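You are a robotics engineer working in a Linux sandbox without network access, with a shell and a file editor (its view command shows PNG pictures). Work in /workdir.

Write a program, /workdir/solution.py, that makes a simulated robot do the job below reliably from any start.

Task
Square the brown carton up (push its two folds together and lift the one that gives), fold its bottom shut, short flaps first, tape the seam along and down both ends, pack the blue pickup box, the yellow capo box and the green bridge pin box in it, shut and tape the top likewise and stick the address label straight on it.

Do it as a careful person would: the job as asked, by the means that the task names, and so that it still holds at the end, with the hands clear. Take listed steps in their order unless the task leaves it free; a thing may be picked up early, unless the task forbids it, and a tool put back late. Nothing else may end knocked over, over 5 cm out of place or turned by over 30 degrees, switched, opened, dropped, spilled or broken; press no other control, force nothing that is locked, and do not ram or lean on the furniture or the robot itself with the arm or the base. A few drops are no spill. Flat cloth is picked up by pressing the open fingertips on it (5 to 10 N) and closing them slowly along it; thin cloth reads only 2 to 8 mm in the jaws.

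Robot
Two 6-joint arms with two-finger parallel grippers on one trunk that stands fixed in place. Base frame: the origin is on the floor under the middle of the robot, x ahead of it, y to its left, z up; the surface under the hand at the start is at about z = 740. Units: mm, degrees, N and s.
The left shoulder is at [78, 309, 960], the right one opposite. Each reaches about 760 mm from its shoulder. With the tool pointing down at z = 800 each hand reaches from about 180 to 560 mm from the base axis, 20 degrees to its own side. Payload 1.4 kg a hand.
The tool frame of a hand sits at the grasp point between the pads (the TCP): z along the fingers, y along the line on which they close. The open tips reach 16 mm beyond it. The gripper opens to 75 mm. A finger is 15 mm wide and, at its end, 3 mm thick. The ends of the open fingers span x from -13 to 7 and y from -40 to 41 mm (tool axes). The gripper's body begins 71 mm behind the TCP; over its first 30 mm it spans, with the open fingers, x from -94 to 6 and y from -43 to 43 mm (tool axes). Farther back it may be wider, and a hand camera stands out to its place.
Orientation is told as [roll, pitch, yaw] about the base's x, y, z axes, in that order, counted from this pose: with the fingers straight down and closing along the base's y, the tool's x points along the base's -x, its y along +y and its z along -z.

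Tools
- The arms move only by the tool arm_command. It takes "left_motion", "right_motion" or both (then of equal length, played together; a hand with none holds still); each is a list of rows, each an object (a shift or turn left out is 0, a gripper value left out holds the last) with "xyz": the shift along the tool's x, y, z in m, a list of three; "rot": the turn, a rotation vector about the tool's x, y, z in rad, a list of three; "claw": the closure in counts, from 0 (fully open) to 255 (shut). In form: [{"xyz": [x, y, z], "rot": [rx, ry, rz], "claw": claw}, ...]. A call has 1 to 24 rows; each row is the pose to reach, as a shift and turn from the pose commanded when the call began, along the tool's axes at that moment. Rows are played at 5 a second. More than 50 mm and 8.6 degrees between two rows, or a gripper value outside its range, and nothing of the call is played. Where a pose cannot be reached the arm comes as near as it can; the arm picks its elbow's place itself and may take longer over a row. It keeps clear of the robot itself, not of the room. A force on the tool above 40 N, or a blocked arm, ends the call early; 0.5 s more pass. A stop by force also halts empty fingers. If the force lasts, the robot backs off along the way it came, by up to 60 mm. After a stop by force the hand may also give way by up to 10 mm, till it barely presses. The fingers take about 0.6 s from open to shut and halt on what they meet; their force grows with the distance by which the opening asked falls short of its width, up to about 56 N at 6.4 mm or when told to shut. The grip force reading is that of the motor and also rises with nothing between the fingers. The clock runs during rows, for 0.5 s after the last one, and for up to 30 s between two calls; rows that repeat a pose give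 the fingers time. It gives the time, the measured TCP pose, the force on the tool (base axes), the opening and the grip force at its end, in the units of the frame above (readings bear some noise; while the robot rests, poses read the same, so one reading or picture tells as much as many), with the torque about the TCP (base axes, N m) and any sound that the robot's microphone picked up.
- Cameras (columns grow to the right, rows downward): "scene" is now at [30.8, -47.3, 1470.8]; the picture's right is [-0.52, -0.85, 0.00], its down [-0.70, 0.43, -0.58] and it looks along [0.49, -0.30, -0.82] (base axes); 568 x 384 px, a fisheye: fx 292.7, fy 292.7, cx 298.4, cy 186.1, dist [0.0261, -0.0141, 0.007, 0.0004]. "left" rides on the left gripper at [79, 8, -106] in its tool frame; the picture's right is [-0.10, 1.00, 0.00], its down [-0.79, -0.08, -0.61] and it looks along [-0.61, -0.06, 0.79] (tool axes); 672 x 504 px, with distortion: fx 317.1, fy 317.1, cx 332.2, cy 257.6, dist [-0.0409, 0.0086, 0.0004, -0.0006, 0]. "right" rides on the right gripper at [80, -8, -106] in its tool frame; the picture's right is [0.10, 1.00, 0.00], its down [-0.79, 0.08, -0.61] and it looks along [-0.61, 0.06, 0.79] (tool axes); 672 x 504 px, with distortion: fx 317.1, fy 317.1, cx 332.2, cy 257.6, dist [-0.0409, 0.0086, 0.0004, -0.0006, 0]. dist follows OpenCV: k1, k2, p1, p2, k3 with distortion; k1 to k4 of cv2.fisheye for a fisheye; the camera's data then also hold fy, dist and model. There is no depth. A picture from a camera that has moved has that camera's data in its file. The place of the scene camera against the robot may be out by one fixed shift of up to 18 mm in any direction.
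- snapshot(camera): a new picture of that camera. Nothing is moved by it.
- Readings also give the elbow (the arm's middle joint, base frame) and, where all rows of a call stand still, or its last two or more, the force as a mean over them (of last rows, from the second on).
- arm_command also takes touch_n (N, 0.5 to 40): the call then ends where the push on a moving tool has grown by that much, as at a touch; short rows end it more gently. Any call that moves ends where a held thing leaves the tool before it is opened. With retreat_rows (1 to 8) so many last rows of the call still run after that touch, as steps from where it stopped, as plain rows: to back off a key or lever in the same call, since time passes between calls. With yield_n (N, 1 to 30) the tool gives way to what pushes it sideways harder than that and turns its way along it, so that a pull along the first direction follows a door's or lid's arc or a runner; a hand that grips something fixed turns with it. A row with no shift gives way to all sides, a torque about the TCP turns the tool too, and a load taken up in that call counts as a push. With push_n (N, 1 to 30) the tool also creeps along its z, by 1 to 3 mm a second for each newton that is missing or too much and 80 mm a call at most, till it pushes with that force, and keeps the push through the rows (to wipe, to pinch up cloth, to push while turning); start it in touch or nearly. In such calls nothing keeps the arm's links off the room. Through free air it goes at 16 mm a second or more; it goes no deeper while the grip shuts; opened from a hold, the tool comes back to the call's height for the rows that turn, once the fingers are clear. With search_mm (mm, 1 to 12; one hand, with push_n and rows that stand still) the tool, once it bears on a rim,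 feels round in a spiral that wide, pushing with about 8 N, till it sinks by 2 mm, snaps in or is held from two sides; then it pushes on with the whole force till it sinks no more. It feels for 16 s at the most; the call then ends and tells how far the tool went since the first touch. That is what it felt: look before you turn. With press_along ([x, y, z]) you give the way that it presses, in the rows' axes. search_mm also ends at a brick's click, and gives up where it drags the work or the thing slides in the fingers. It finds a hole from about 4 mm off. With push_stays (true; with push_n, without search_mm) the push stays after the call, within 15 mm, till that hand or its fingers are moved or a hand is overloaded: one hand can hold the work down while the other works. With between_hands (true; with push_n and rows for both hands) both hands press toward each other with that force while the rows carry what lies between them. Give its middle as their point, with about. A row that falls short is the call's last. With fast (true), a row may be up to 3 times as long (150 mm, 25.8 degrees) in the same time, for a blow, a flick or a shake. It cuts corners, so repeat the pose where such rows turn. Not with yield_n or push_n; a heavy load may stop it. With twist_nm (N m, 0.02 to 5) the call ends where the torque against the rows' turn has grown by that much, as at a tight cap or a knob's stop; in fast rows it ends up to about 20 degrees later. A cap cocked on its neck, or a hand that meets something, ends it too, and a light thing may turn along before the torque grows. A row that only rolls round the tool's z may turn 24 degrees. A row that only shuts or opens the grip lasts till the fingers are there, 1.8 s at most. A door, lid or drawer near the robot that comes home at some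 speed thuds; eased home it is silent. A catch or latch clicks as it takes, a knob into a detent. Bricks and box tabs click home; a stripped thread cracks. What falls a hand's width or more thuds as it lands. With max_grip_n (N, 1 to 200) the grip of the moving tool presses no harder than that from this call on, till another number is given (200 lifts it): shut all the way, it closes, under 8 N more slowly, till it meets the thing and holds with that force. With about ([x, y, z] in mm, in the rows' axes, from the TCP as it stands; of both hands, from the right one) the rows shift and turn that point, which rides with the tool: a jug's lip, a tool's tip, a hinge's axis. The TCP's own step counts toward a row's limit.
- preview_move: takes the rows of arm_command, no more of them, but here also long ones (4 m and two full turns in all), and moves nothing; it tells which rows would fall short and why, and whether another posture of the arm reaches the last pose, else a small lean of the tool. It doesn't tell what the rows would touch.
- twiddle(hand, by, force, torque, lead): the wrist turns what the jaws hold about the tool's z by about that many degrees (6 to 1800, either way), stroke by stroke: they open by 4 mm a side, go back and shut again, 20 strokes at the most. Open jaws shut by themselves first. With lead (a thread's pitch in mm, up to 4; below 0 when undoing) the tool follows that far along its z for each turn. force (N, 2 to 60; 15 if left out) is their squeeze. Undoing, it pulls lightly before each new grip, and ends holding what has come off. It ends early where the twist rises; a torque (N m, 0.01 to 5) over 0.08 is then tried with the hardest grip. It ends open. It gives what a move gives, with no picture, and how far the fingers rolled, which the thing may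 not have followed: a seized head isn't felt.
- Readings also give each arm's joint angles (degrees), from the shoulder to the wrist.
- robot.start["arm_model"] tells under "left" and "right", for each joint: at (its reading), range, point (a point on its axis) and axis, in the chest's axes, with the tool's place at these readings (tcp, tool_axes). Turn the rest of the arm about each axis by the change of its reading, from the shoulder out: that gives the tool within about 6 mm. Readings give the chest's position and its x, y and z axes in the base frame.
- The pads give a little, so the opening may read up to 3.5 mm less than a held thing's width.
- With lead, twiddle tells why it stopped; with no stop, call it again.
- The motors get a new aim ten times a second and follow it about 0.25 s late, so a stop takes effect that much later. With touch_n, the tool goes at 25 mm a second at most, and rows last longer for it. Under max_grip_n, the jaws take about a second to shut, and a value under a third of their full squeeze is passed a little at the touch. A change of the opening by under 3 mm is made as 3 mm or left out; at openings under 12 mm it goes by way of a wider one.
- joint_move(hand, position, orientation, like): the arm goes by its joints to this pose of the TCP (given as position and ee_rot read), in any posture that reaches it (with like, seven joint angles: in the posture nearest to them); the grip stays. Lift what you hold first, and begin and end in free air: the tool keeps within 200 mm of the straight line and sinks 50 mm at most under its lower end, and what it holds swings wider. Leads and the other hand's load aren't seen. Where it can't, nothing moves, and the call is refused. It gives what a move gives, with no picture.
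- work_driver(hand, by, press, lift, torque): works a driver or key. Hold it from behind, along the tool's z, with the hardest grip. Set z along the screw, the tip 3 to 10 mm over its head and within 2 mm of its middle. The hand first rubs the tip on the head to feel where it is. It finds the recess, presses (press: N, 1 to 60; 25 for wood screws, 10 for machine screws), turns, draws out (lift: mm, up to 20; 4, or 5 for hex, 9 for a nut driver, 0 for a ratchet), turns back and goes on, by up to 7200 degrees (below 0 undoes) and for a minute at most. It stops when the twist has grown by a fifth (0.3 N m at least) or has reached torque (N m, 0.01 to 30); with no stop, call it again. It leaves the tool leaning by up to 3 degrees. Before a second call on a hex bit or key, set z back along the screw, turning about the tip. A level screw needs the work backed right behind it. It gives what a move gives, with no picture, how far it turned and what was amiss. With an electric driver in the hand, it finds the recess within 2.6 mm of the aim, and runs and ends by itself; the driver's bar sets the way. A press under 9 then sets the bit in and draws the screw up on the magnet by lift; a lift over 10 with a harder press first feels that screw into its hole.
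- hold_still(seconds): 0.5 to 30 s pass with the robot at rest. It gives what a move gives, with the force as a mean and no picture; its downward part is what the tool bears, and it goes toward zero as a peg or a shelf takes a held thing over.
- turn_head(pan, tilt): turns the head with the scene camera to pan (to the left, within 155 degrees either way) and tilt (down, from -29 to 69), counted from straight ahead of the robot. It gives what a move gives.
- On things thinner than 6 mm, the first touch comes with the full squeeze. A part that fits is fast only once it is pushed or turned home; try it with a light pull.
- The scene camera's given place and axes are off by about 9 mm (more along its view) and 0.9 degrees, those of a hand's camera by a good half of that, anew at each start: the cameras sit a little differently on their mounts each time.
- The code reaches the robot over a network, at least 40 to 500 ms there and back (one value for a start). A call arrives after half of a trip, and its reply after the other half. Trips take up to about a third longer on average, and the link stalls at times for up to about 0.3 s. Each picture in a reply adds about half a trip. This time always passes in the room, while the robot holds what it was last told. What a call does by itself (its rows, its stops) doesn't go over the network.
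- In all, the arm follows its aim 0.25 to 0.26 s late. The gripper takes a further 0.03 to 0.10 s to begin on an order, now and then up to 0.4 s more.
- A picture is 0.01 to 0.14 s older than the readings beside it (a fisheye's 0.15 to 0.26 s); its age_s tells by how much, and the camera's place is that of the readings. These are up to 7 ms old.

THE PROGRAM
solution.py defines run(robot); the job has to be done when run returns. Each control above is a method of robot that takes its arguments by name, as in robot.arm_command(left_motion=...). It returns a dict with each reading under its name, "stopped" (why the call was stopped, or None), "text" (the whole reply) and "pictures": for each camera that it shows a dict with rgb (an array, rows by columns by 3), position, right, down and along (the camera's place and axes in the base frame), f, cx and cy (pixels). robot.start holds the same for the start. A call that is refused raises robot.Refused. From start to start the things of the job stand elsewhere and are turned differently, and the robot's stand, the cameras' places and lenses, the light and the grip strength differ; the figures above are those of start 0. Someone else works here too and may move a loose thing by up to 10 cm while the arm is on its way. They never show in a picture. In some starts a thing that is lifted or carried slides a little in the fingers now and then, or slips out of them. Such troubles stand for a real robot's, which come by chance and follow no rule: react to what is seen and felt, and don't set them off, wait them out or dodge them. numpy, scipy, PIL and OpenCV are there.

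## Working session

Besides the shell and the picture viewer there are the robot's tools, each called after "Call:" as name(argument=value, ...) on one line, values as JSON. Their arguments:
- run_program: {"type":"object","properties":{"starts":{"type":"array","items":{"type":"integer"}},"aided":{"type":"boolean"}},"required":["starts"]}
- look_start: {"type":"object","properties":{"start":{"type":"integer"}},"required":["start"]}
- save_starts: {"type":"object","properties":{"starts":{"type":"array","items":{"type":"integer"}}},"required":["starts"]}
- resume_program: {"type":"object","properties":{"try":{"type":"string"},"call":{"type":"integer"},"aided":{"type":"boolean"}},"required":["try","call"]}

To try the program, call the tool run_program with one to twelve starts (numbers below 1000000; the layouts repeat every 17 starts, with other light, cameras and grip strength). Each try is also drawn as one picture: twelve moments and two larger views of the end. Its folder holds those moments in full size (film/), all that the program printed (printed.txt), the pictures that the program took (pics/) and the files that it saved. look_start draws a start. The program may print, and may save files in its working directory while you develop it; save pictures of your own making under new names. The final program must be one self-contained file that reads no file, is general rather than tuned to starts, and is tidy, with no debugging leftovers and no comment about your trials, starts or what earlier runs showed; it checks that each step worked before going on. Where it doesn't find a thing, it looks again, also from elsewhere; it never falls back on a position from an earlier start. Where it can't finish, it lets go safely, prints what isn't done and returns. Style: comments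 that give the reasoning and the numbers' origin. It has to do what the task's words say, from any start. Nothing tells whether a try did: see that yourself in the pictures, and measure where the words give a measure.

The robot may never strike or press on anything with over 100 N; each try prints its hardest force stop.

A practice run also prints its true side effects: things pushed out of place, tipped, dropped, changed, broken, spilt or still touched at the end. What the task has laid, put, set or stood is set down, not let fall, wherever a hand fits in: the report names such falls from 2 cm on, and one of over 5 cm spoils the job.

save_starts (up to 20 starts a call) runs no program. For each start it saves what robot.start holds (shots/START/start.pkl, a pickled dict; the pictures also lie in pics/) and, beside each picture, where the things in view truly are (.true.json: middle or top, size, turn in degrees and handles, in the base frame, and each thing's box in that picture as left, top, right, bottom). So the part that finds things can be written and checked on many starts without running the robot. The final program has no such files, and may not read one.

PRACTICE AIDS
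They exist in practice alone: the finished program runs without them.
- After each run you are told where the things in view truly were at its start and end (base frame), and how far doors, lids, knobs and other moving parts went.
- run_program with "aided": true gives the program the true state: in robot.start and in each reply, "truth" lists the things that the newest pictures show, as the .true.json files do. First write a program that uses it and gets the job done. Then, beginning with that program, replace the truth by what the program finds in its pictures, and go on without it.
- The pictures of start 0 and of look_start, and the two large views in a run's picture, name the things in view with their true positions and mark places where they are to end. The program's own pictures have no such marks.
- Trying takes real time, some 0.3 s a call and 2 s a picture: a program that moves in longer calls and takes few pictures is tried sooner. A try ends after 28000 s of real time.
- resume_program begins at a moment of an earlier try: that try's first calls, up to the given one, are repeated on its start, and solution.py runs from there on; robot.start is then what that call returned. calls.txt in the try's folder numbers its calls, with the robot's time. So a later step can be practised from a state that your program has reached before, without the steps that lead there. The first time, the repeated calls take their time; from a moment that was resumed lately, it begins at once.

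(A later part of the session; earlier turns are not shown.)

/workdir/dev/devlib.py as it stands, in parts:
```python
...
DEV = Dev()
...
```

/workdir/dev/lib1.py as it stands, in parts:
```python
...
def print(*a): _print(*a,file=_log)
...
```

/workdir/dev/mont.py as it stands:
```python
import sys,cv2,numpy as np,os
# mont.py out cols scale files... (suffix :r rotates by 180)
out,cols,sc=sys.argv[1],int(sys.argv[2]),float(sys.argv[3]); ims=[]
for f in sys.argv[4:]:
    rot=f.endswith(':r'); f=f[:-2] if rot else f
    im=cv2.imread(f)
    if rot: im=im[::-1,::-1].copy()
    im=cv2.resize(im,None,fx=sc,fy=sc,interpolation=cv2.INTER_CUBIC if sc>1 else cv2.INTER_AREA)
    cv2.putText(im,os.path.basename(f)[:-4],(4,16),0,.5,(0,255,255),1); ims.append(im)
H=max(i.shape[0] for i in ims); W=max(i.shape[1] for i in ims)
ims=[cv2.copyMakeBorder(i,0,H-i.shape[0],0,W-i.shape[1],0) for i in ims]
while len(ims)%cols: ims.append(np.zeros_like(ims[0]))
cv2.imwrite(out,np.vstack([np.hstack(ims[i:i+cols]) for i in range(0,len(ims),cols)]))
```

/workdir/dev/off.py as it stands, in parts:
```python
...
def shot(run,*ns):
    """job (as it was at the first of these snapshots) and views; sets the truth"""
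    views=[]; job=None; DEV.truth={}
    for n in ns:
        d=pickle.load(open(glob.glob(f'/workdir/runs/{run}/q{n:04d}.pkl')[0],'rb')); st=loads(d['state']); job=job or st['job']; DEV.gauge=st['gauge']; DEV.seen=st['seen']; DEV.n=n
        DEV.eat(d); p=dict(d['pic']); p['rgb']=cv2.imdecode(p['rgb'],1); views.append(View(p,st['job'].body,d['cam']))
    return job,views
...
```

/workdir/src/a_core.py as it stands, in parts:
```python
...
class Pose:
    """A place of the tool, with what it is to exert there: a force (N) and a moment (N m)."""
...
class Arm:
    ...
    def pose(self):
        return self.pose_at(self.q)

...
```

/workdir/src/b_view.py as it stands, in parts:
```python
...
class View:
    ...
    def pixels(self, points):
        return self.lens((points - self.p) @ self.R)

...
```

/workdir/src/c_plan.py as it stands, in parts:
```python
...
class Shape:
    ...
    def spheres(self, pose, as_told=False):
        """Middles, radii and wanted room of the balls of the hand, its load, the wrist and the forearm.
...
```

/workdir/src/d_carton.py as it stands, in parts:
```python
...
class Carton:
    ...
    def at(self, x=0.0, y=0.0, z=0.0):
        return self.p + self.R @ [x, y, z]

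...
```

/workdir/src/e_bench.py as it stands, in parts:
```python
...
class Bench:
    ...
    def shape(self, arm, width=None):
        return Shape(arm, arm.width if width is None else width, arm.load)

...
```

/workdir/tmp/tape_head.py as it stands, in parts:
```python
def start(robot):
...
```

View /workdir/tmp/m.png

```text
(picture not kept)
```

```bash
cd /workdir && cat src/d_carton.py src/d_things.py src/d_gun.py
```

```text
# ------------------------------------------------------------------ the carton

CARD = 3.5
LONG, WIDE, TALL = 220.0, 150.0, 101.5      # inside; the folds hinge at the inner faces
FLAP = 74.7
FACE = (TALL + CARD) / 2    # from the middle to a shut end
LYING, UPRIGHT, ON_BACK, BOTTOM_UP = 0, 90, 180, 270     # its roll about its length; it comes lying on its front
LEG = 50.0                  # the tape runs so far down the ends, as on the leaflet; the two strips don't quite meet


class Carton:
    """The carton in its own axes: x along its length to the right, y from its bottom to its top.

    Its origin is the middle of the front wall's inner face, and z points from there into it.
    square is the angle of the folds: 0 when flat, 90 when squared up.
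    """
    SIDES = ("front", "right", "back", "left")

    def __init__(self, p, R, square, flaps=None):
        self.p, self.R, self.square = np.array(p, float), R, square
        self.flaps = dict(flaps or {(side, end): 0.0 for side in self.SIDES for end in (-1, 1)})

    def at(self, x=0.0, y=0.0, z=0.0):
        return self.p + self.R @ [x, y, z]

    @property
    def middle(self):
        return self.at(x=WIDE / 2 * cosd(self.square), z=WIDE / 2 * sind(self.square))

    def moved(self, middle, R):
        return Carton(middle - R @ self.R.T @ (self.middle - self.p), R, self.square, self.flaps)

    def folded(self, square, fixed="front"):
        """The carton with its folds at another angle, and one long wall where it was."""
        shift = self.wall(fixed).p - Carton(self.p, self.R, square).wall(fixed).p
        return Carton(self.p + shift, self.R, square, self.flaps)

    def bent(self, flaps):
        return Carton(self.p, self.R, self.square, {**self.flaps, **flaps})

    @property
    def upper_end(self):
        return 1 if self.R[2, 1] > 0 else -1

    @property
    def way(self):
        """The direction of the seams, to the left."""
        return self.R[:, 0] * np.sign(self.R[1, 0])

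    @property
    def near_side(self):
        return "front" if self.R[0, 2] > 0 else "back"

    @property
    def far_side(self):
        return "back" if self.R[0, 2] > 0 else "front"

    def wall(self, side):
        """A wall as a block: x along it, y to the top, z inward."""
        c, s = WIDE * cosd(self.square), WIDE * sind(self.square)
        x, z, angle, length = {"front": (0, 0, 0, LONG), "back": (c, s, 180, LONG),
                               "right": (c / 2 + LONG / 2, s / 2, self.square, WIDE),
                               "left": (c / 2 - LONG / 2, s / 2, self.square + 180, WIDE)}[side]
        R = self.R @ rot_y(-angle)
        return Block(self.at(x=x, z=z) - CARD / 2 * R[:, 2], R, [length, TALL, CARD])

    def flap(self, side, end, angle=None):
        """A flap (end -1: at the bottom, 1: at the top) as a block in the axes of its wall."""
        wall = self.wall(side)
        R = wall.R @ rot_x(end * (self.flaps[side, end] if angle is None else angle))
        hinge = wall.at(y=end * (TALL / 2 - (0 if side in ("front", "back") else CARD)))    # short ones lie deeper
        return Block(hinge + end * FLAP / 2 * R[:, 1], R, [2 * wall.half[0] - 2 * CARD, FLAP, CARD])

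    def blocks(self, without=()):
        return [self.wall(side) for side in self.SIDES] + [self.flap(*key) for key in self.flaps if key not in without]

    @property
    def lowest(self):
        return min(block.p[2] - abs(block.R[2]) @ block.half for block in self.blocks())

    @property
    def roll(self):
        """LYING, BOTTOM_UP, ON_BACK or UPRIGHT."""
        return 90 * round(atan2d(self.R[2, 1], self.R[2, 2]) / 90) % 360

    def set_down(self, middle, R, above=0.0):
        """The carton standing on the table with these axes, its middle over the given point."""
        middle = np.array([middle[0], middle[1], 0.0])
        return self.moved(middle + (TABLE + above - self.moved(middle, R).lowest) * Z, R)

    def placed(self, x, y, yaw, roll=None):
        return self.set_down((x, y), rot_z(yaw) @ rot_x(self.roll if roll is None else roll))

    def way_to(self, goal, steps):
        """The carton as it turns and shifts evenly to the goal, always on the table."""
        poses = (Pose(self.middle, self.R).toward(Pose(goal.middle, goal.R), t) for t in np.linspace(0, 1, steps + 1))
        return [self.set_down(pose.p, pose.R) for pose in poses]


# ------------------------------------------------------------ finding the things
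# Each finder returns what it found, or None. near is where the thing was last; without it, or if the
# thing is no longer there, the whole of the area is searched.

BOXES = {"blue pickup box": (100, 52, 36), "yellow capo box": (95, 48, 28), "green bridge pin box": (70, 42, 26)}
LABEL, LABEL_HEIGHT = (76, 114, 0.2), 75.0
AREA = ((170, -750), (760, 350))    # what the arms reach of the table
SURE = 0.6      # a fit is believed if this share of its rim is seen; true ones have 0.8 or more, false ones 0.4


def yaw_of(R):
    return atan2d(R[1, 0], R[0, 0])


def find_box(views, name, others, near=None, floor=TABLE):
    """A box standing on any of its faces, with x along its length and z up."""
    paint, size = name.split()[0], BOXES[name]

    def place(sides, starts, rise=2.0):
        def model(x):
            return [Block([x[0], x[1], floor + sides[2] / 2 + x[3]], rot_z(x[2]), sides)]
        x, share = best_fit(model, ([*start, 0] for start in starts), [7, 7, 14, rise], views, [paint], others, 7)
        DEV.note('box', name, sides, x, round(share, 2))  #dev
        return share, model(x)[0] if share else None

    best = place(2 * near.half, [[*near.p[:2], yaw_of(near.R)]]) if near else (0, None)
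    for i, j, k in ((0, 1, 2), (0, 2, 1), (1, 2, 0)):
        if best[0] < 0.75:
            sides = (size[i], size[j], size[k])
            plan = [Block([0, 0, floor + sides[2] / 2], np.eye(3), sides)]
            starts = candidates(views, paint, plan, *AREA, np.arange(0, 180, 12), others, 3)
            best = max(best, place(sides, starts), key=lambda found: found[0])
    return best[1] if best[0] > SURE else None


def loose_flaps(carton, taped):
    """The flaps that are neither taped down nor under the carton."""
    return [key for key in carton.flaps if key[1] not in taped and carton.flap(*key).p[2] > TABLE + 45]


def fit_carton(views, like, taped, others, wide):
    """The carton near the one given, up to about wide mm and half as many degrees off; and its share."""
    flaps = loose_flaps(like, taped)

    def carton(x):
        bent = Carton(like.p, like.R, x[4], {**like.flaps, **dict(zip(flaps, x[5:]))})
        return bent.set_down(x[:2], rot_z(x[2]) @ rot_x(like.roll), x[3])

    shear = 0.2 if like.square < 8 else 1.0 if taped else 0.6 * wide
    x, share = fit(lambda x: carton(x).blocks(), [*like.middle[:2], yaw_of(like.R), 0, like.square, *map(like.flaps.get, flaps)],
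                   [wide, wide, wide / 2.5, 1.5, shear] + [4] * len(flaps), views, ["card"], others, 12)
    return carton(x), share


def flap_angle(views, carton, key, others):
    """The angle of a flap at which the carton's edges show best; where little shows, it stays as expected."""
    def merit(angle):
        blocks, total = carton.bent({key: angle}).blocks(), -min(abs(angle - carton.flaps[key]) / 4, 10)
        for outline in (Outline(view, blocks, others, 12) for view in views):
            if len(outline.block):
                seen = outline.edges(["card"], 2, 1)[1][:, 0]
                # An edge within the carton may fail to show, where both its sides are lit alike. Its rim can't.
                total += np.where(outline.rim, np.interp(seen, (0.05, 0.3), (-2.5, 1)), np.interp(seen, (0.08, 0.3), (-1, 1))).sum()
        return total
    return max(np.arange(-12.0, 101, 4), key=merit)


def find_carton(views, likes, taped, others, anywhere=False):
    """The carton, in one of the states that are expected, else shifted or rolled over."""
    def refined(like, wide):
        carton, share = fit_carton(views, like, taped, others, wide)
        if share > 0.3:
            for key in loose_flaps(carton, taped):
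                if key[1] == carton.upper_end and carton.roll in (UPRIGHT, BOTTOM_UP):
                    carton = carton.bent({key: flap_angle(views, carton, key, others)})
            carton, share = fit_carton(views, carton, taped, others, 5)
        DEV.note('carton', round(share, 2), carton.middle, carton.roll)  #dev
        return carton, share

    def elsewhere(like):
        skin = (np.vstack([block.skin() for block in like.blocks()]) - like.middle * [1, 1, 0]) @ rot_z(yaw_of(like.R))
        low, high = np.percentile(skin, (5, 92), axis=0)
        plan = [Block((low + high) / 2, np.eye(3), high - low)]
        return [like.placed(*place) for place in candidates(views, "card", plan, (200, -450), (680, 150), np.arange(-135, -30, 9), others, 2)]

    def guesses():
        """Cartons to start from, how far off each may be, and by how much its share must be better to count."""
        if not anywhere:
            yield from ((like, 10, 0) for like in likes)
        yield from ((guess, 10, 0) for like in likes for guess in elsewhere(like))
        yield from ((like, 25, 0) for like in likes)
        last = likes[-1]
        if last.roll == LYING and not taped:
            yield from ((guess, 10, 0.05) for square in (2, 30, 55, 80) for guess in elsewhere(last.folded(square)))
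        if last.square > 50:
            yield from ((guess, 10, 0.15) for roll in (90, 180, 270) for guess in elsewhere(last.placed(0, 0, -90, last.roll + roll)))

    best, merit = None, 0.0
    for guess, wide, doubt in guesses():
        if merit > 0.8 - doubt:
            break
        carton, share = refined(guess, wide)
        if share > SURE and share - doubt > merit:
            best, merit = carton, share - doubt
    return best


def gun_marks(gun):
    """What the fits know of the gun: the top of its roll, hub, knob and roller, and the handle."""
    def at(x, y, z):
        return gun.p + gun.R @ [x, y, z]
    return [Disc(at(*ROLL[:2], 24), gun.R, 53), Disc(at(*ROLL[:2], 24.5), gun.R, 37), Disc(at(*ROLL[:2], 28.5), gun.R, 13.8),
            Disc(at(1, 0, 24.5), gun.R, ROLLER), Block(at(-228, 33, 0), gun.R, [130, 21, 29])]


GUN_PAINTS = ["card", "red", "red", "dark", "red"]


def find_gun(views, others, near=None):
    """The gun lying on its plate."""
    def lying(x):
        return Pose(np.array([x[0], x[1], TABLE + 28 + x[3]]) - rot_z(x[2]) @ ROLL, rot_z(x[2]))

    def starts():
        if near:
            yield [*(near.p + near.R @ ROLL)[:2], yaw_of(near.R), 0]
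        red = [Block([0, 0, TABLE + 45], np.eye(3), [62, 62, 1]), Block([-126, -27, 0], np.eye(3), [130, 24, 1])]
        for start in candidates(views, "red", red, *AREA, np.arange(-180, 180, 8), others, 3):
            yield [*start, 0]

    x, share = best_fit(lambda x: gun_marks(lying(x)), starts(), [7, 7, 4, 2], views, GUN_PAINTS, others, 7, 0.7)
    DEV.note('gun', x, round(share, 2))  #dev
    return lying(x) if share > SURE else None


def find_label(views, others, near=None):
    """The label on its feeder, with y pointing away from its free end."""
    def model(x):
        return [Block([x[0], x[1], TABLE + LABEL_HEIGHT + x[3]], rot_z(x[2]), LABEL)]

    def starts():
        if near:
            yield [*near.p[:2], yaw_of(near.R), 0]
        for start in candidates(views, "white", model([0, 0, 0, 0]), (420, -150), AREA[1], np.arange(-150, -29, 8), others, 3):
            yield [*start, 0]

    x, share = best_fit(model, starts(), [6, 6, 5, 2], views, ["white"], others, 7)
    DEV.note('label', x, round(share, 2))  #dev
    return model(x)[0] if share > SURE + 0.1 else None


def feeder_under(label):
    return Block(label.at(y=27, z=-LABEL_HEIGHT / 2), label.R, [120, 118, LABEL_HEIGHT])


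def find_leaflet(spots, views):
    """The leaflet behind the carton. Its plane, leaning back by 27 degrees, holds most of the raised spots."""
    spots = spots[(spots[:, 2] > TABLE + 20) & (spots[:, 0] > 400) & (spots[:, 1] < 250) & (spots[:, 1] > -650)]
    best = (0, None, None)
    for yaw in np.arange(-120, -60, 1.0):
        depth = spots @ rot_z(yaw) @ rot_x(-27)[:, 1]
        on = abs(depth - depth[:, None]) < 4
        best = max(best, (on.sum(1).max(), yaw, spots[on[on.sum(1).argmax()]]), key=lambda found: found[0])
    _, yaw, on = best
    across, depth = np.median(on @ rot_z(yaw) @ rot_x(-27), 0)[:2]

    def model(x):
        R = rot_z(yaw) @ rot_x(-27)
        middle = R @ [across + x[0], depth + x[1], (TABLE + 133 - depth * R[2, 1]) / R[2, 2]]
        return [Block(middle, rot_z(x[2]) @ R, [420, 2, 297])]

    x, share = best_fit(model, ([shift, 0, 0] for shift in (40, 80, 0, 120)), [20, 3, 2], views, ["white"], step=25, ample=0.6)
    DEV.note('leaflet', x, round(share, 2))  #dev
    return model(x)[0]


def find_station(views, others):
    """x of the table's front edge and y of the station's left border, from the blue mat beyond that border."""
    blue, cells = from_above(views, "blue mat", TABLE, (130, -50), (620, 500), others)
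    along = np.median(blue[cells[:, 0, 0] > 400], 0)
    j = 5 + np.argmax([np.minimum(along[j:j + 5], 0.6).mean() - along[:j].max() - along[j - 5:j].mean() for j in range(5, len(along) - 5)])
    strip = blue[:, j + 1:j + 5].mean(1)
    i = np.argmax(np.convolve(strip, np.ones(6) / 6, "valid") > 0.4)
    return cells[i, 0, 0] - 12, cells[0, j, 1] - 10


# ---------------------------------------------------------------- the tape gun
# Its axes: the origin in the middle of the roller, x from the handle toward the head, y toward the
# blade, z along the roller to the open side, which is up where it lies.

ROLLER = 12.0
ROLL, ROLL_RADIUS = np.array([-102.5, 60.3, 0]), 52.5
HANDLE = np.array([-182.0, 32, -5])
SLANT = 10.0
GUN_WEIGHT, GUN_MIDDLE = 4.2, np.array([-120.0, 45, 0])
GUN_BALLS = np.array([[*ROLL[:2] + 28 * np.array([cosd(a), sind(a)]), 0, 28] for a in range(0, 360, 45)] +
                     [[-x, 32, 0, 15] for x in (160, 190, 250, 285)] + [[-45, 22, z, 14] for z in (-16, 14)] +
                     [[0, 0, z, 9] for z in (-18, 16)])


def gun_in_tool(slant):
    """The gun's pose in the frame of the tool that holds it, the camera toward its head."""
    R = (rot_z(180) @ rpy(0, slant, 0)).T
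    return Pose(-R @ HANDLE, R)


def wielding(held, roller, R):
    """The tool's pose for a pose of the gun."""
    tool = R @ held.R.T
    return Pose(roller - tool @ held.p, tool)


def gun_axes(way, lean):
    """The gun upright on its way, the blade behind, the handle leaning ahead."""
    x, y = -sind(lean) * way - cosd(lean) * Z, -cosd(lean) * way + sind(lean) * Z
    return np.column_stack([x, y, np.cross(x, y)])


def on_seam(carton, s):
    """The roller's middle, and the way that it presses, s mm along the tape from the middle of the seam."""
    way = carton.way
    flat, arc = LONG / 2 + CARD, np.pi / 2 * ROLLER
    bend = np.sign(s) * np.clip(90 * (abs(s) - flat) / arc, 0, 90)
    out = cosd(bend) * Z + sind(bend) * way
    return carton.middle + np.clip(s, -flat, flat) * way + (FACE - max(0, abs(s) - flat - arc)) * Z + ROLLER * out, -out


def gun_blocks(gun):
    """Blocks round the handle, the roll and the head of the lying gun."""
    return [Block(gun.p + gun.R @ [x, y, 1], gun.R @ rot_z(angle), size) for x, y, angle, size in (
        (-231, 32, 0, [126, 30, 40]), (-111, 65, 0, [88, 88, 58]), (-41, 15, -25, [115, 40, 58]))]
```

```bash
cd /workdir
cat > solution.py <<'E'
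import cv2
def run(robot):
    def snap(tag):
        for c in ('scene','left','right'):
            p=robot.snapshot(camera=c)['pictures'][c]; k=1 if c=='scene' else -1
            cv2.imwrite(f'{tag}{c[0]}.jpg',p['rgb'][::k,::k,::-1])
    snap('a')
    print(robot.start['text'][:900])
    robot.turn_head(pan=0,tilt=62); snap('b')
E
cat dev/b.py; for s in 0 1 3 8 12; do echo "# $s"; n=$(grep "turn the carton from 270 degrees #1" runs/095_start$s/log.txt | awk '{print $2}'); awk -v n=$n '$1>n+6 && $1<n+22' runs/095_start$s/trace.txt | grep -v "want \[0 0 0\] F [^|]*|$" | tail -3 | cut -c1-170; grep -A12 "turn the carton from 270 degrees #1" runs/095_start$s/log.txt | grep choose; done
```

```text
# b.py [run call] [< experiment] : build solution.py from src/*.py + dev hooks + the experiment on stdin (default: the whole job)
import sys,pickle,glob,base64
lib=''.join(open(f).read() for f in sorted(glob.glob('/workdir/src/*.py')))+open('/workdir/dev/devlib.py').read()
if len(sys.argv)>2:
    h=pickle.load(open(glob.glob(f'/workdir/runs/{sys.argv[1]}/states.pkl')[0],'rb')); n=int(sys.argv[2])
    lib=lib.replace('RESUME = None',f'RESUME = ({n}, {base64.b64encode(h[n][1])!r})')
exp='' if sys.stdin.isatty() else sys.stdin.read()
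open('/workdir/solution.py','w').write(lib+(exp or 'def run(robot): dev_run(robot)\n'))
# 0
choose turn the carton 0.81 [50, -15, 0] 
choose turn the carton 0.97 [40, -40, 0] 
# 1
choose turn the carton 0.88 [50, -15, 0] 
choose turn the carton 1.0 [40, -40, 0] 
# 3
choose turn the carton 0.69 [50, -15, 0] 
choose turn the carton 1.0 [40, -40, 0] 
# 8
choose turn the carton 0.88 [50, -15, 0] 
choose turn the carton 1.0 [40, -30, 0] 
# 12
choose turn the carton 0.82 [50, -15, 0] 
choose turn the carton 1.0 [40, -40, 0] 
```

Call:
resume_program(try="095_start9", call=351, aided=true)

```text
start 9: the program ran to its end; ended at 697 s after 7 calls; force stops 0; side effects: order carton back bottom is still touched; order gun is still touched; picture: runs/096_start9/film.png
truly, at the start (base frame, mm): brown carton middle [299.0, -197.0, 742.0], turned -92.0 degrees; blue pickup box middle [211.0, -10.0, 758.0], turned 137.0 degrees; brown carton inside top [254.0, -196.0, 818.0], turned -92.0 degrees; yellow capo box middle [297.0, 115.0, 754.0], turned -56.0 degrees; green bridge pin box middle [393.0, 60.0, 753.0], turned -94.0 degrees; address label middle [541.0, 80.0, 815.0], turned -86.0 degrees; brown carton back wall middle [294.0, -347.0, 751.0], turned to 178.0 degrees (shut 90.0, open 0.0); brown carton left wall middle [300.0, -162.0, 748.0], turned to 2.0 degrees (shut 90.0, open 0.0); brown carton back bottom flap middle [206.0, -344.0, 751.0], turned to 0.0 degrees (shut 90.0, open 0.0); brown carton front bottom flap middle [210.0, -194.0, 742.0], turned to 0.0 degrees (shut 90.0, open 0.0); brown carton back top flap middle [383.0, -349.0, 751.0], turned to 0.0 degrees (shut 90.0, open 0.0); brown carton front top flap middle [388.0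, -199.0, 742.0], turned to 0.0 degrees (shut 90.0, open 0.0); brown carton left bottom flap middle [215.0, -159.0, 748.0], turned to 0.0 degrees (shut 90.0, open 0.0); brown carton left top flap middle [385.0, -164.0, 748.0], turned to 0.0 degrees (shut 90.0, open 0.0); new potentiometer middle [313.0, 231.0, 758.0], turned -90.0 degrees; cream coil cover middle [372.0, 230.0, 749.0], turned -90.0 degrees
truly, at the end (base frame, mm): brown carton middle [295.0, -240.0, 867.0], turned -68.0 degrees; brown carton inside top [366.0, -211.0, 911.0], turned -68.0 degrees; yellow capo box middle [297.0, 115.0, 754.0], turned -56.0 degrees; address label middle [541.0, 80.0, 815.0], turned -86.0 degrees; brown carton left bottom flap middle [339.0, -145.0, 913.0], turned to 90.0 degrees (shut 90.0, open 0.0); red tape gun middle [289.0, -46.0, 1055.0], turned -72.0 degrees; brown carton left wall middle [325.0, -109.0, 866.0], turned to 88.2 degrees (shut 90.0, open 0.0); brown carton back bottom flap middle [404.0, -200.0, 917.0], turned to 90.1 degrees (shut 90.0, open 0.0); brown carton back wall middle [439.0, -186.0, 866.0], turned to 91.8 degrees (shut 90.0, open 0.0); brown carton front bottom flap middle [331.0, -225.0, 917.0], turned to 90.3 degrees (shut 90.0, open 0.0); brown carton left top flap middle [325.0, -109.0, 781.0], turned to 0.0 degrees (shut 90.0, open 0.0); brown carton back top flap middle [438.0, -187.0, 778.0], turned to 2.8 degrees (shut 90.0, open 0.0); brown carton front top flap middle [295.0, -240.0, 778.0], turned to -0.6 degrees (shut 90.0, open 0.0); carton leaflet middle [624.0, -209.0, 873.0], turned -98.0 degrees; label feeder middle [567.0, 82.0, 777.0], turned -86.0 degrees; cream coil cover middle [372.0, 230.0, 749.0], turned -90.0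 degrees
truly, parts that move: brown carton back wall turns from 90 (shut) to 0 (open) degrees: 178 at the start, 45 to 178 on the way, 91.8 at the end; brown carton left wall turns from 90 (shut) to 0 (open) degrees: 2 at the start, 2 to 135 on the way, 88.2 at the end; brown carton back bottom flap turns from 90 (shut) to 0 (open) degrees: 0 at the start, -13.5 to 90.3 on the way, 90.1 at the end; brown carton front bottom flap turns from 90 (shut) to 0 (open) degrees: 0 at the start, -2.5 to 90.3 on the way, 90.3 at the end; brown carton back top flap turns from 90 (shut) to 0 (open) degrees: 0 at the start, -0.2 to 3.4 on the way, 2.8 at the end; brown carton front top flap turns from 90 (shut) to 0 (open) degrees: 0 at the start, -5.1 to 4.7 on the way, -0.6 at the end; brown carton left bottom flap turns from 90 (shut) to 0 (open) degrees: 0 at the start, 0 to 163.5 on the way, 90 at the end; brown carton left top flap turns from 90 (shut) to 0 (open) degrees: 0 at the start, 0 to 0 on the way, 0 at the end
clock: 692.9
left_position: [384.0, -101.3, 932.5]
left_ee_rot: [-63.4, 0.1, -17.9]
left_contact_force: [0.8, -1.3, 11.6]
left_wrist_torque: [-0.19, 0.07, 0.02]
left_grip_width: 0.0
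left_grip_force: 41.1
left_joint angles: [33.6, 47.8, 0.0, 71.0, 32.9, 30.6, 32.1]
left_elbow: [239.8, 181.0, 1137.0]
right_position: [279.3, -1.1, 1067.6]
right_ee_rot: [-84.2, -35.9, 95.2]
right_contact_force: [0.6, -4.2, 3.3]
right_wrist_torque: [-0.37, 0.03, -0.03]
right_grip_width: 21.8
right_grip_force: 54.0
right_joint angles: [80.4, -2.2, 0.0, 128.8, -21.8, 161.2, -39.9]
right_elbow: [62.0, -290.1, 1223.9]
left joints allow a turn about the tool's z of: [150.0, -90.0]
right joints allow a turn about the tool's z of: [150.0, -80.0]
the left forearm leant on something, up to 6 N
chest position: [-0.1, 0.1, 960.1]
chest axes: [[1.0, 0.0, 0.0002], [0.0, 1.0, 0.0], [-0.0002, 0.0, 1.0]]
head pan, tilt: [-15
```

```bash
cd /workdir && python3 dev/mont.py tmp/m.png 3 0.9 runs/096_start9/as.jpg runs/096_start9/al.jpg runs/096_start9/ar.jpg runs/096_start9/bs.jpg; grep -il "leant" runs/*/printed.txt runs/*/log.txt | head; head -5 runs/095_start9/calls.txt; python3 - <<'E'
import json
print(open('/workdir/start0/pics/000_scene.json').read()[:300])
E
```

```text
runs/096_start9/printed.txt
1 1.3 s turn_head
2 5.9 s arm_command
3 6.1 s snapshot
4 11.6 s arm_command
5 11.9 s snapshot
{"position": [30.8, -47.3, 1470.8], "right": [-0.5239, -0.8518, 0.0], "down": [-0.6955, 0.4278, -0.5773], "along": [0.4918, -0.3025, -0.8165], "f": 292.7, "cx": 298.4, "cy": 186.1, "fy": 292.7, "dist": [0.0261, -0.0141, 0.007, 0.0004], "model": "fisheye", "age_s": 0.226}
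```

View /workdir/tmp/m.png

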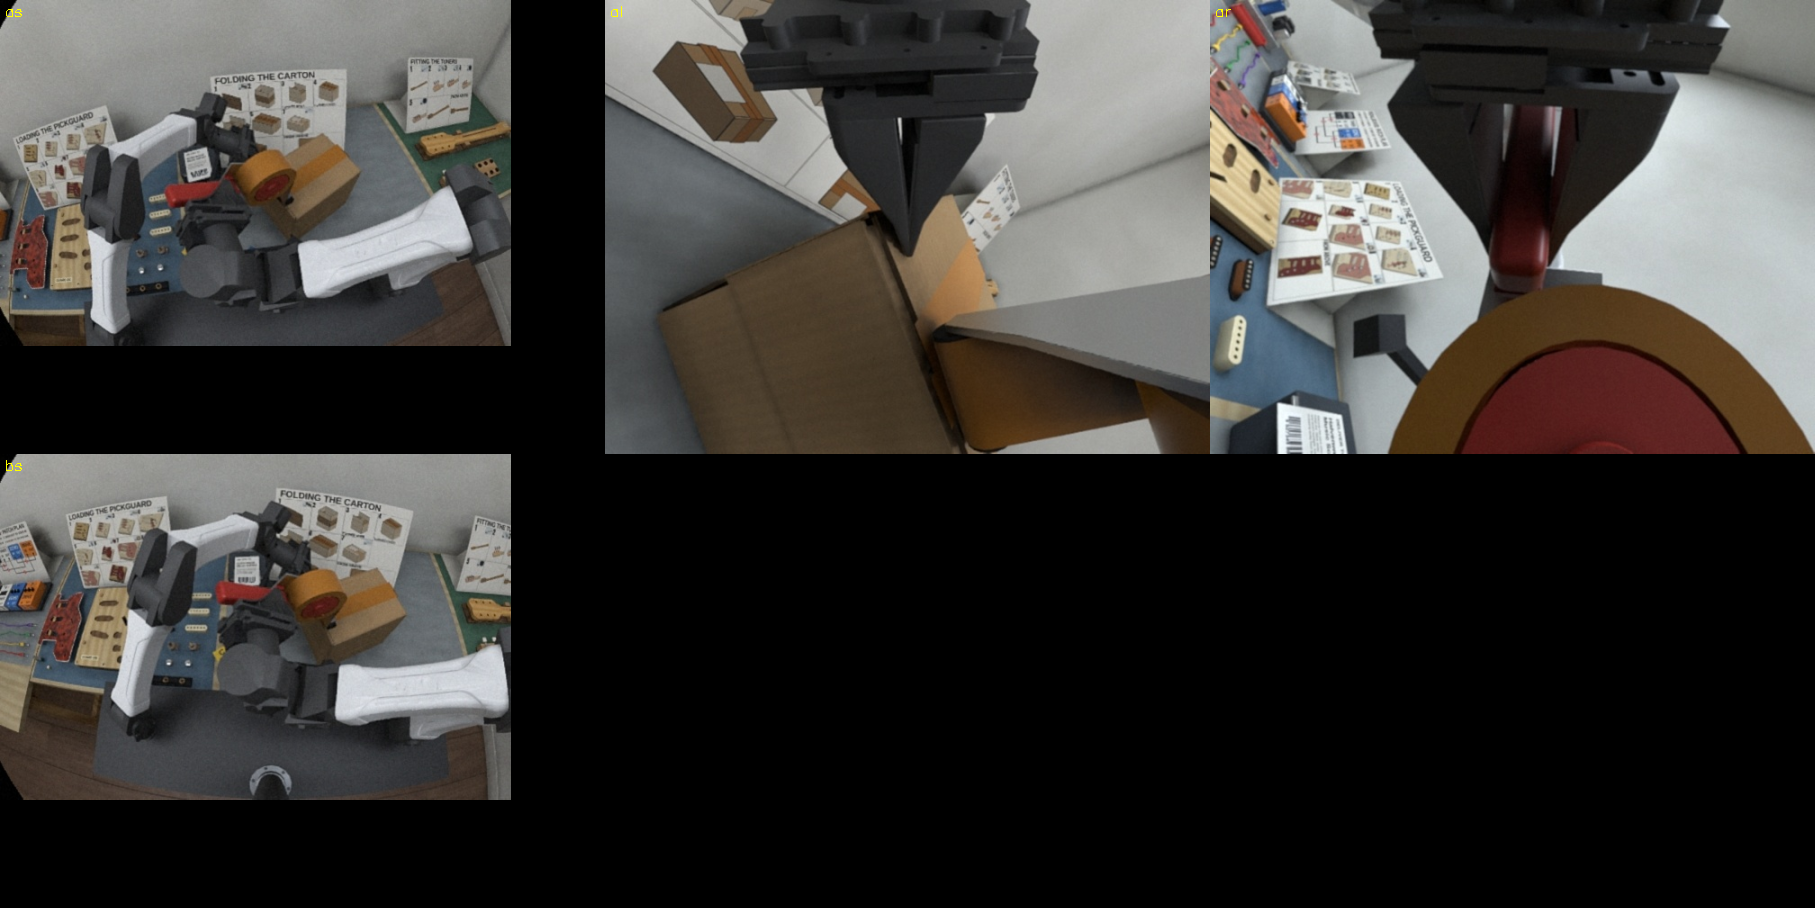

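```bash
cd /workdir && cat > tmp/a.py <<'E'
from off import *
job,views=shot('095_start9',314)
L,R=job.left,job.right
L.q=np.array([33.6,47.8,71.0,32.9,30.6,32.1]); R.q=np.array([80.4,-2.2,128.8,-21.8,161.2,-39.9])
print(L.offset,L.shift,R.offset,R.shift)
sl,sr=job.shape(L,0),job.shape(R,22)
pl,rl,_=sl.spheres(L.pose); pr,rr,_=sr.spheres(R.pose)
d=cdist(pl,pr)-rl[:,None]-rr
for k in np.argsort(d.ravel())[:8]:
    i,j=np.unravel_index(k,d.shape); print(d[i,j].round(), 'left',i-len(sl.balls),pl[i],rl[i],'right',sr.balls[j] if j<len(sr.balls) else j-len(sr.balls),pr[j])
print('limb'); d=d[len(sl.balls):]
for k in np.argsort(d.ravel())[:6]:
    i,j=np.unravel_index(k,d.shape); print(d[i,j].round(), 'left',i,pl[i+len(sl.balls)],'right',sr.balls[j] if j<len(sr.balls) else j-len(sr.balls),pr[j])
G=Pose(R.pose.p+R.pose.R@job.held.p,R.pose.R@job.held.R); print(G.p, G.p+G.R@[-141.5,50.3,1], DEV.at([289,-46,1055]), G.p+G.R@[-295,32,0])
# overlay on the scene picture
v=views[0]; im=cv2.resize(cv2.imread('/workdir/runs/096_start9/as.jpg'),None,fx=3,fy=3,interpolation=cv2.INTER_CUBIC)
for P,r,c in ((pl,rl,(0,255,0)),(pr,rr,(255,255,0))):
    for p,q in zip(P,r):
        if q>8:
            px=v.pixels(p[None])[0]; e=v.pixels((p+q*v.R[:,0])[None])[0]; cv2.circle(im,tuple(((px+.5)*3).astype(int)),int(3*np.linalg.norm(e-px)),c,1,cv2.LINE_AA)
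cv2.imwrite('/workdir/tmp/m.png',im[200:1150,100:1300])
E
dev/py tmp/a.py
```

```text
Traceback (most recent call last):
  File "/workdir/tmp/a.py", line 2, in <module>
    job,views=shot('095_start9',314)
              ~~~~^^^^^^^^^^^^^^^^^^
  File "/workdir/dev/off.py", line 17, in shot
    d=pickle.load(open(glob.glob(f'/workdir/runs/{run}/q{n:04d}.pkl')[0],'rb')); st=loads(d['state']); job=job or st['job']; DEV.gauge=st['gauge']; DEV.seen=st['seen']; DEV.n=n
                       ~~~~~~~~~~~~~~~~~~~~~~~~~~~~~~~~~~~~~~~~~~~~~~^^^
IndexError: list index out of range
```

View /workdir/tmp/m.png

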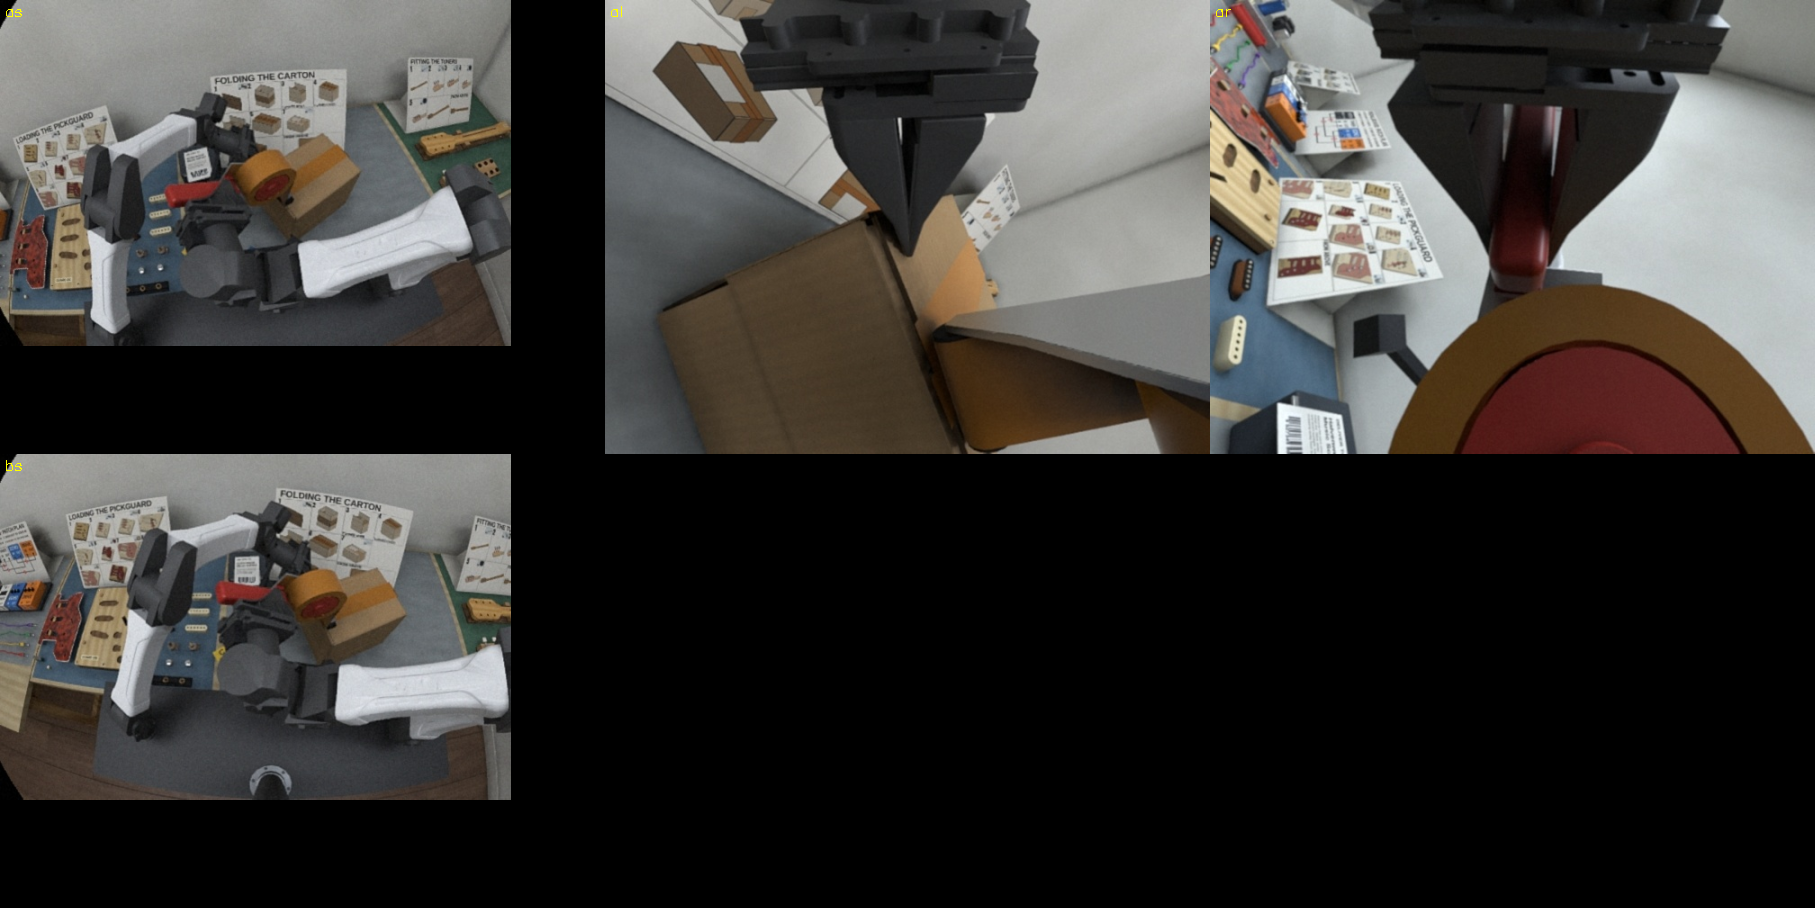

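```bash
cd /workdir && ls runs/095_start9/v031* && sed -i "s/shot('095_start9',314)/shot('095_start9',315)/" tmp/a.py && dev/py tmp/a.py
```

```text
runs/095_start9/v0312s.jpg
runs/095_start9/v0313r.jpg
runs/095_start9/v0315s.jpg
runs/095_start9/v0316l.jpg
[ 0.1  0.3  0.3  2.3  1.3 -1.7] [ 7.5 -3.   0.2] [-0.2  0.3  0.1 -0.6  0.   0.3] [-3.5  1.1  1.7]
41.0 left 5 [ 247.7  177.  1136.5] 44.0 right [-100.6    0.   -22.8   15. ] [ 247.4   77.5 1129.7]
41.0 left -44 [ 376.1 -112.4  918.2] 0.0 right [177.   32.   44.4   9. ] [ 328.3 -116.5  933.9]
43.0 left 9 [ 319.3  129.3 1156.9] 35.0 right [-100.6    0.   -22.8   15. ] [ 247.4   77.5 1129.7]
43.0 left -45 [ 376.5 -111.   915.6] 0.0 right [177.   32.   44.4   9. ] [ 328.3 -116.5  933.9]
43.0 left -77 [ 376.5 -111.   915.6] 0.0 right [177.   32.   44.4   9. ] [ 328.3 -116.5  933.9]
43.0 left -40 [ 378.8 -104.7  927.8] 0.0 right [177.   32.   44.4   9. ] [ 328.3 -116.5  933.9]
44.0 left -76 [ 376.9 -109.6  913. ] 0.0 right [177.   32.   44.4   9. ] [ 328.3 -116.5  933.9]
46.0 left -41 [ 379.8 -101.3  921.2] 0.0 right [177.   32.   44.4   9. ] [ 328.3 -116.5  933.9]
limb
41.0 left 5 [ 247.7  177.  1136.5] right [-100.6    0.   -22.8   15. ] [ 247.4   77.5 1129.7]
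43.0 left 9 [ 319.3  129.3 1156.9] right [-100.6    0.   -22.8   15. ] [ 247.4   77.5 1129.7]
47.0 left 10 [ 286.7  151.1 1179. ] right [-100.6    0.   -22.8   15. ] [ 247.4   77.5 1129.7]
59.0 left 8 [ 351.9  107.6 1134.9] right [-100.6    0.   -22.8   15. ] [ 247.4   77.5 1129.7]
62.0 left 9 [ 319.3  129.3 1156.9] right [-66.1   0.  -16.7  15. ] [ 255.8   50.8 1108.8]
65.0 left 8 [ 351.9  107.6 1134.9] right [-66.1   0.  -16.7  15. ] [ 255.8   50.8 1108.8]
[ 311.1 -121.6  933.5] [ 283.7  -43.  1058.4] [ 285.7  -44.8 1055. ] [ 245.    85.2 1135.7]
```

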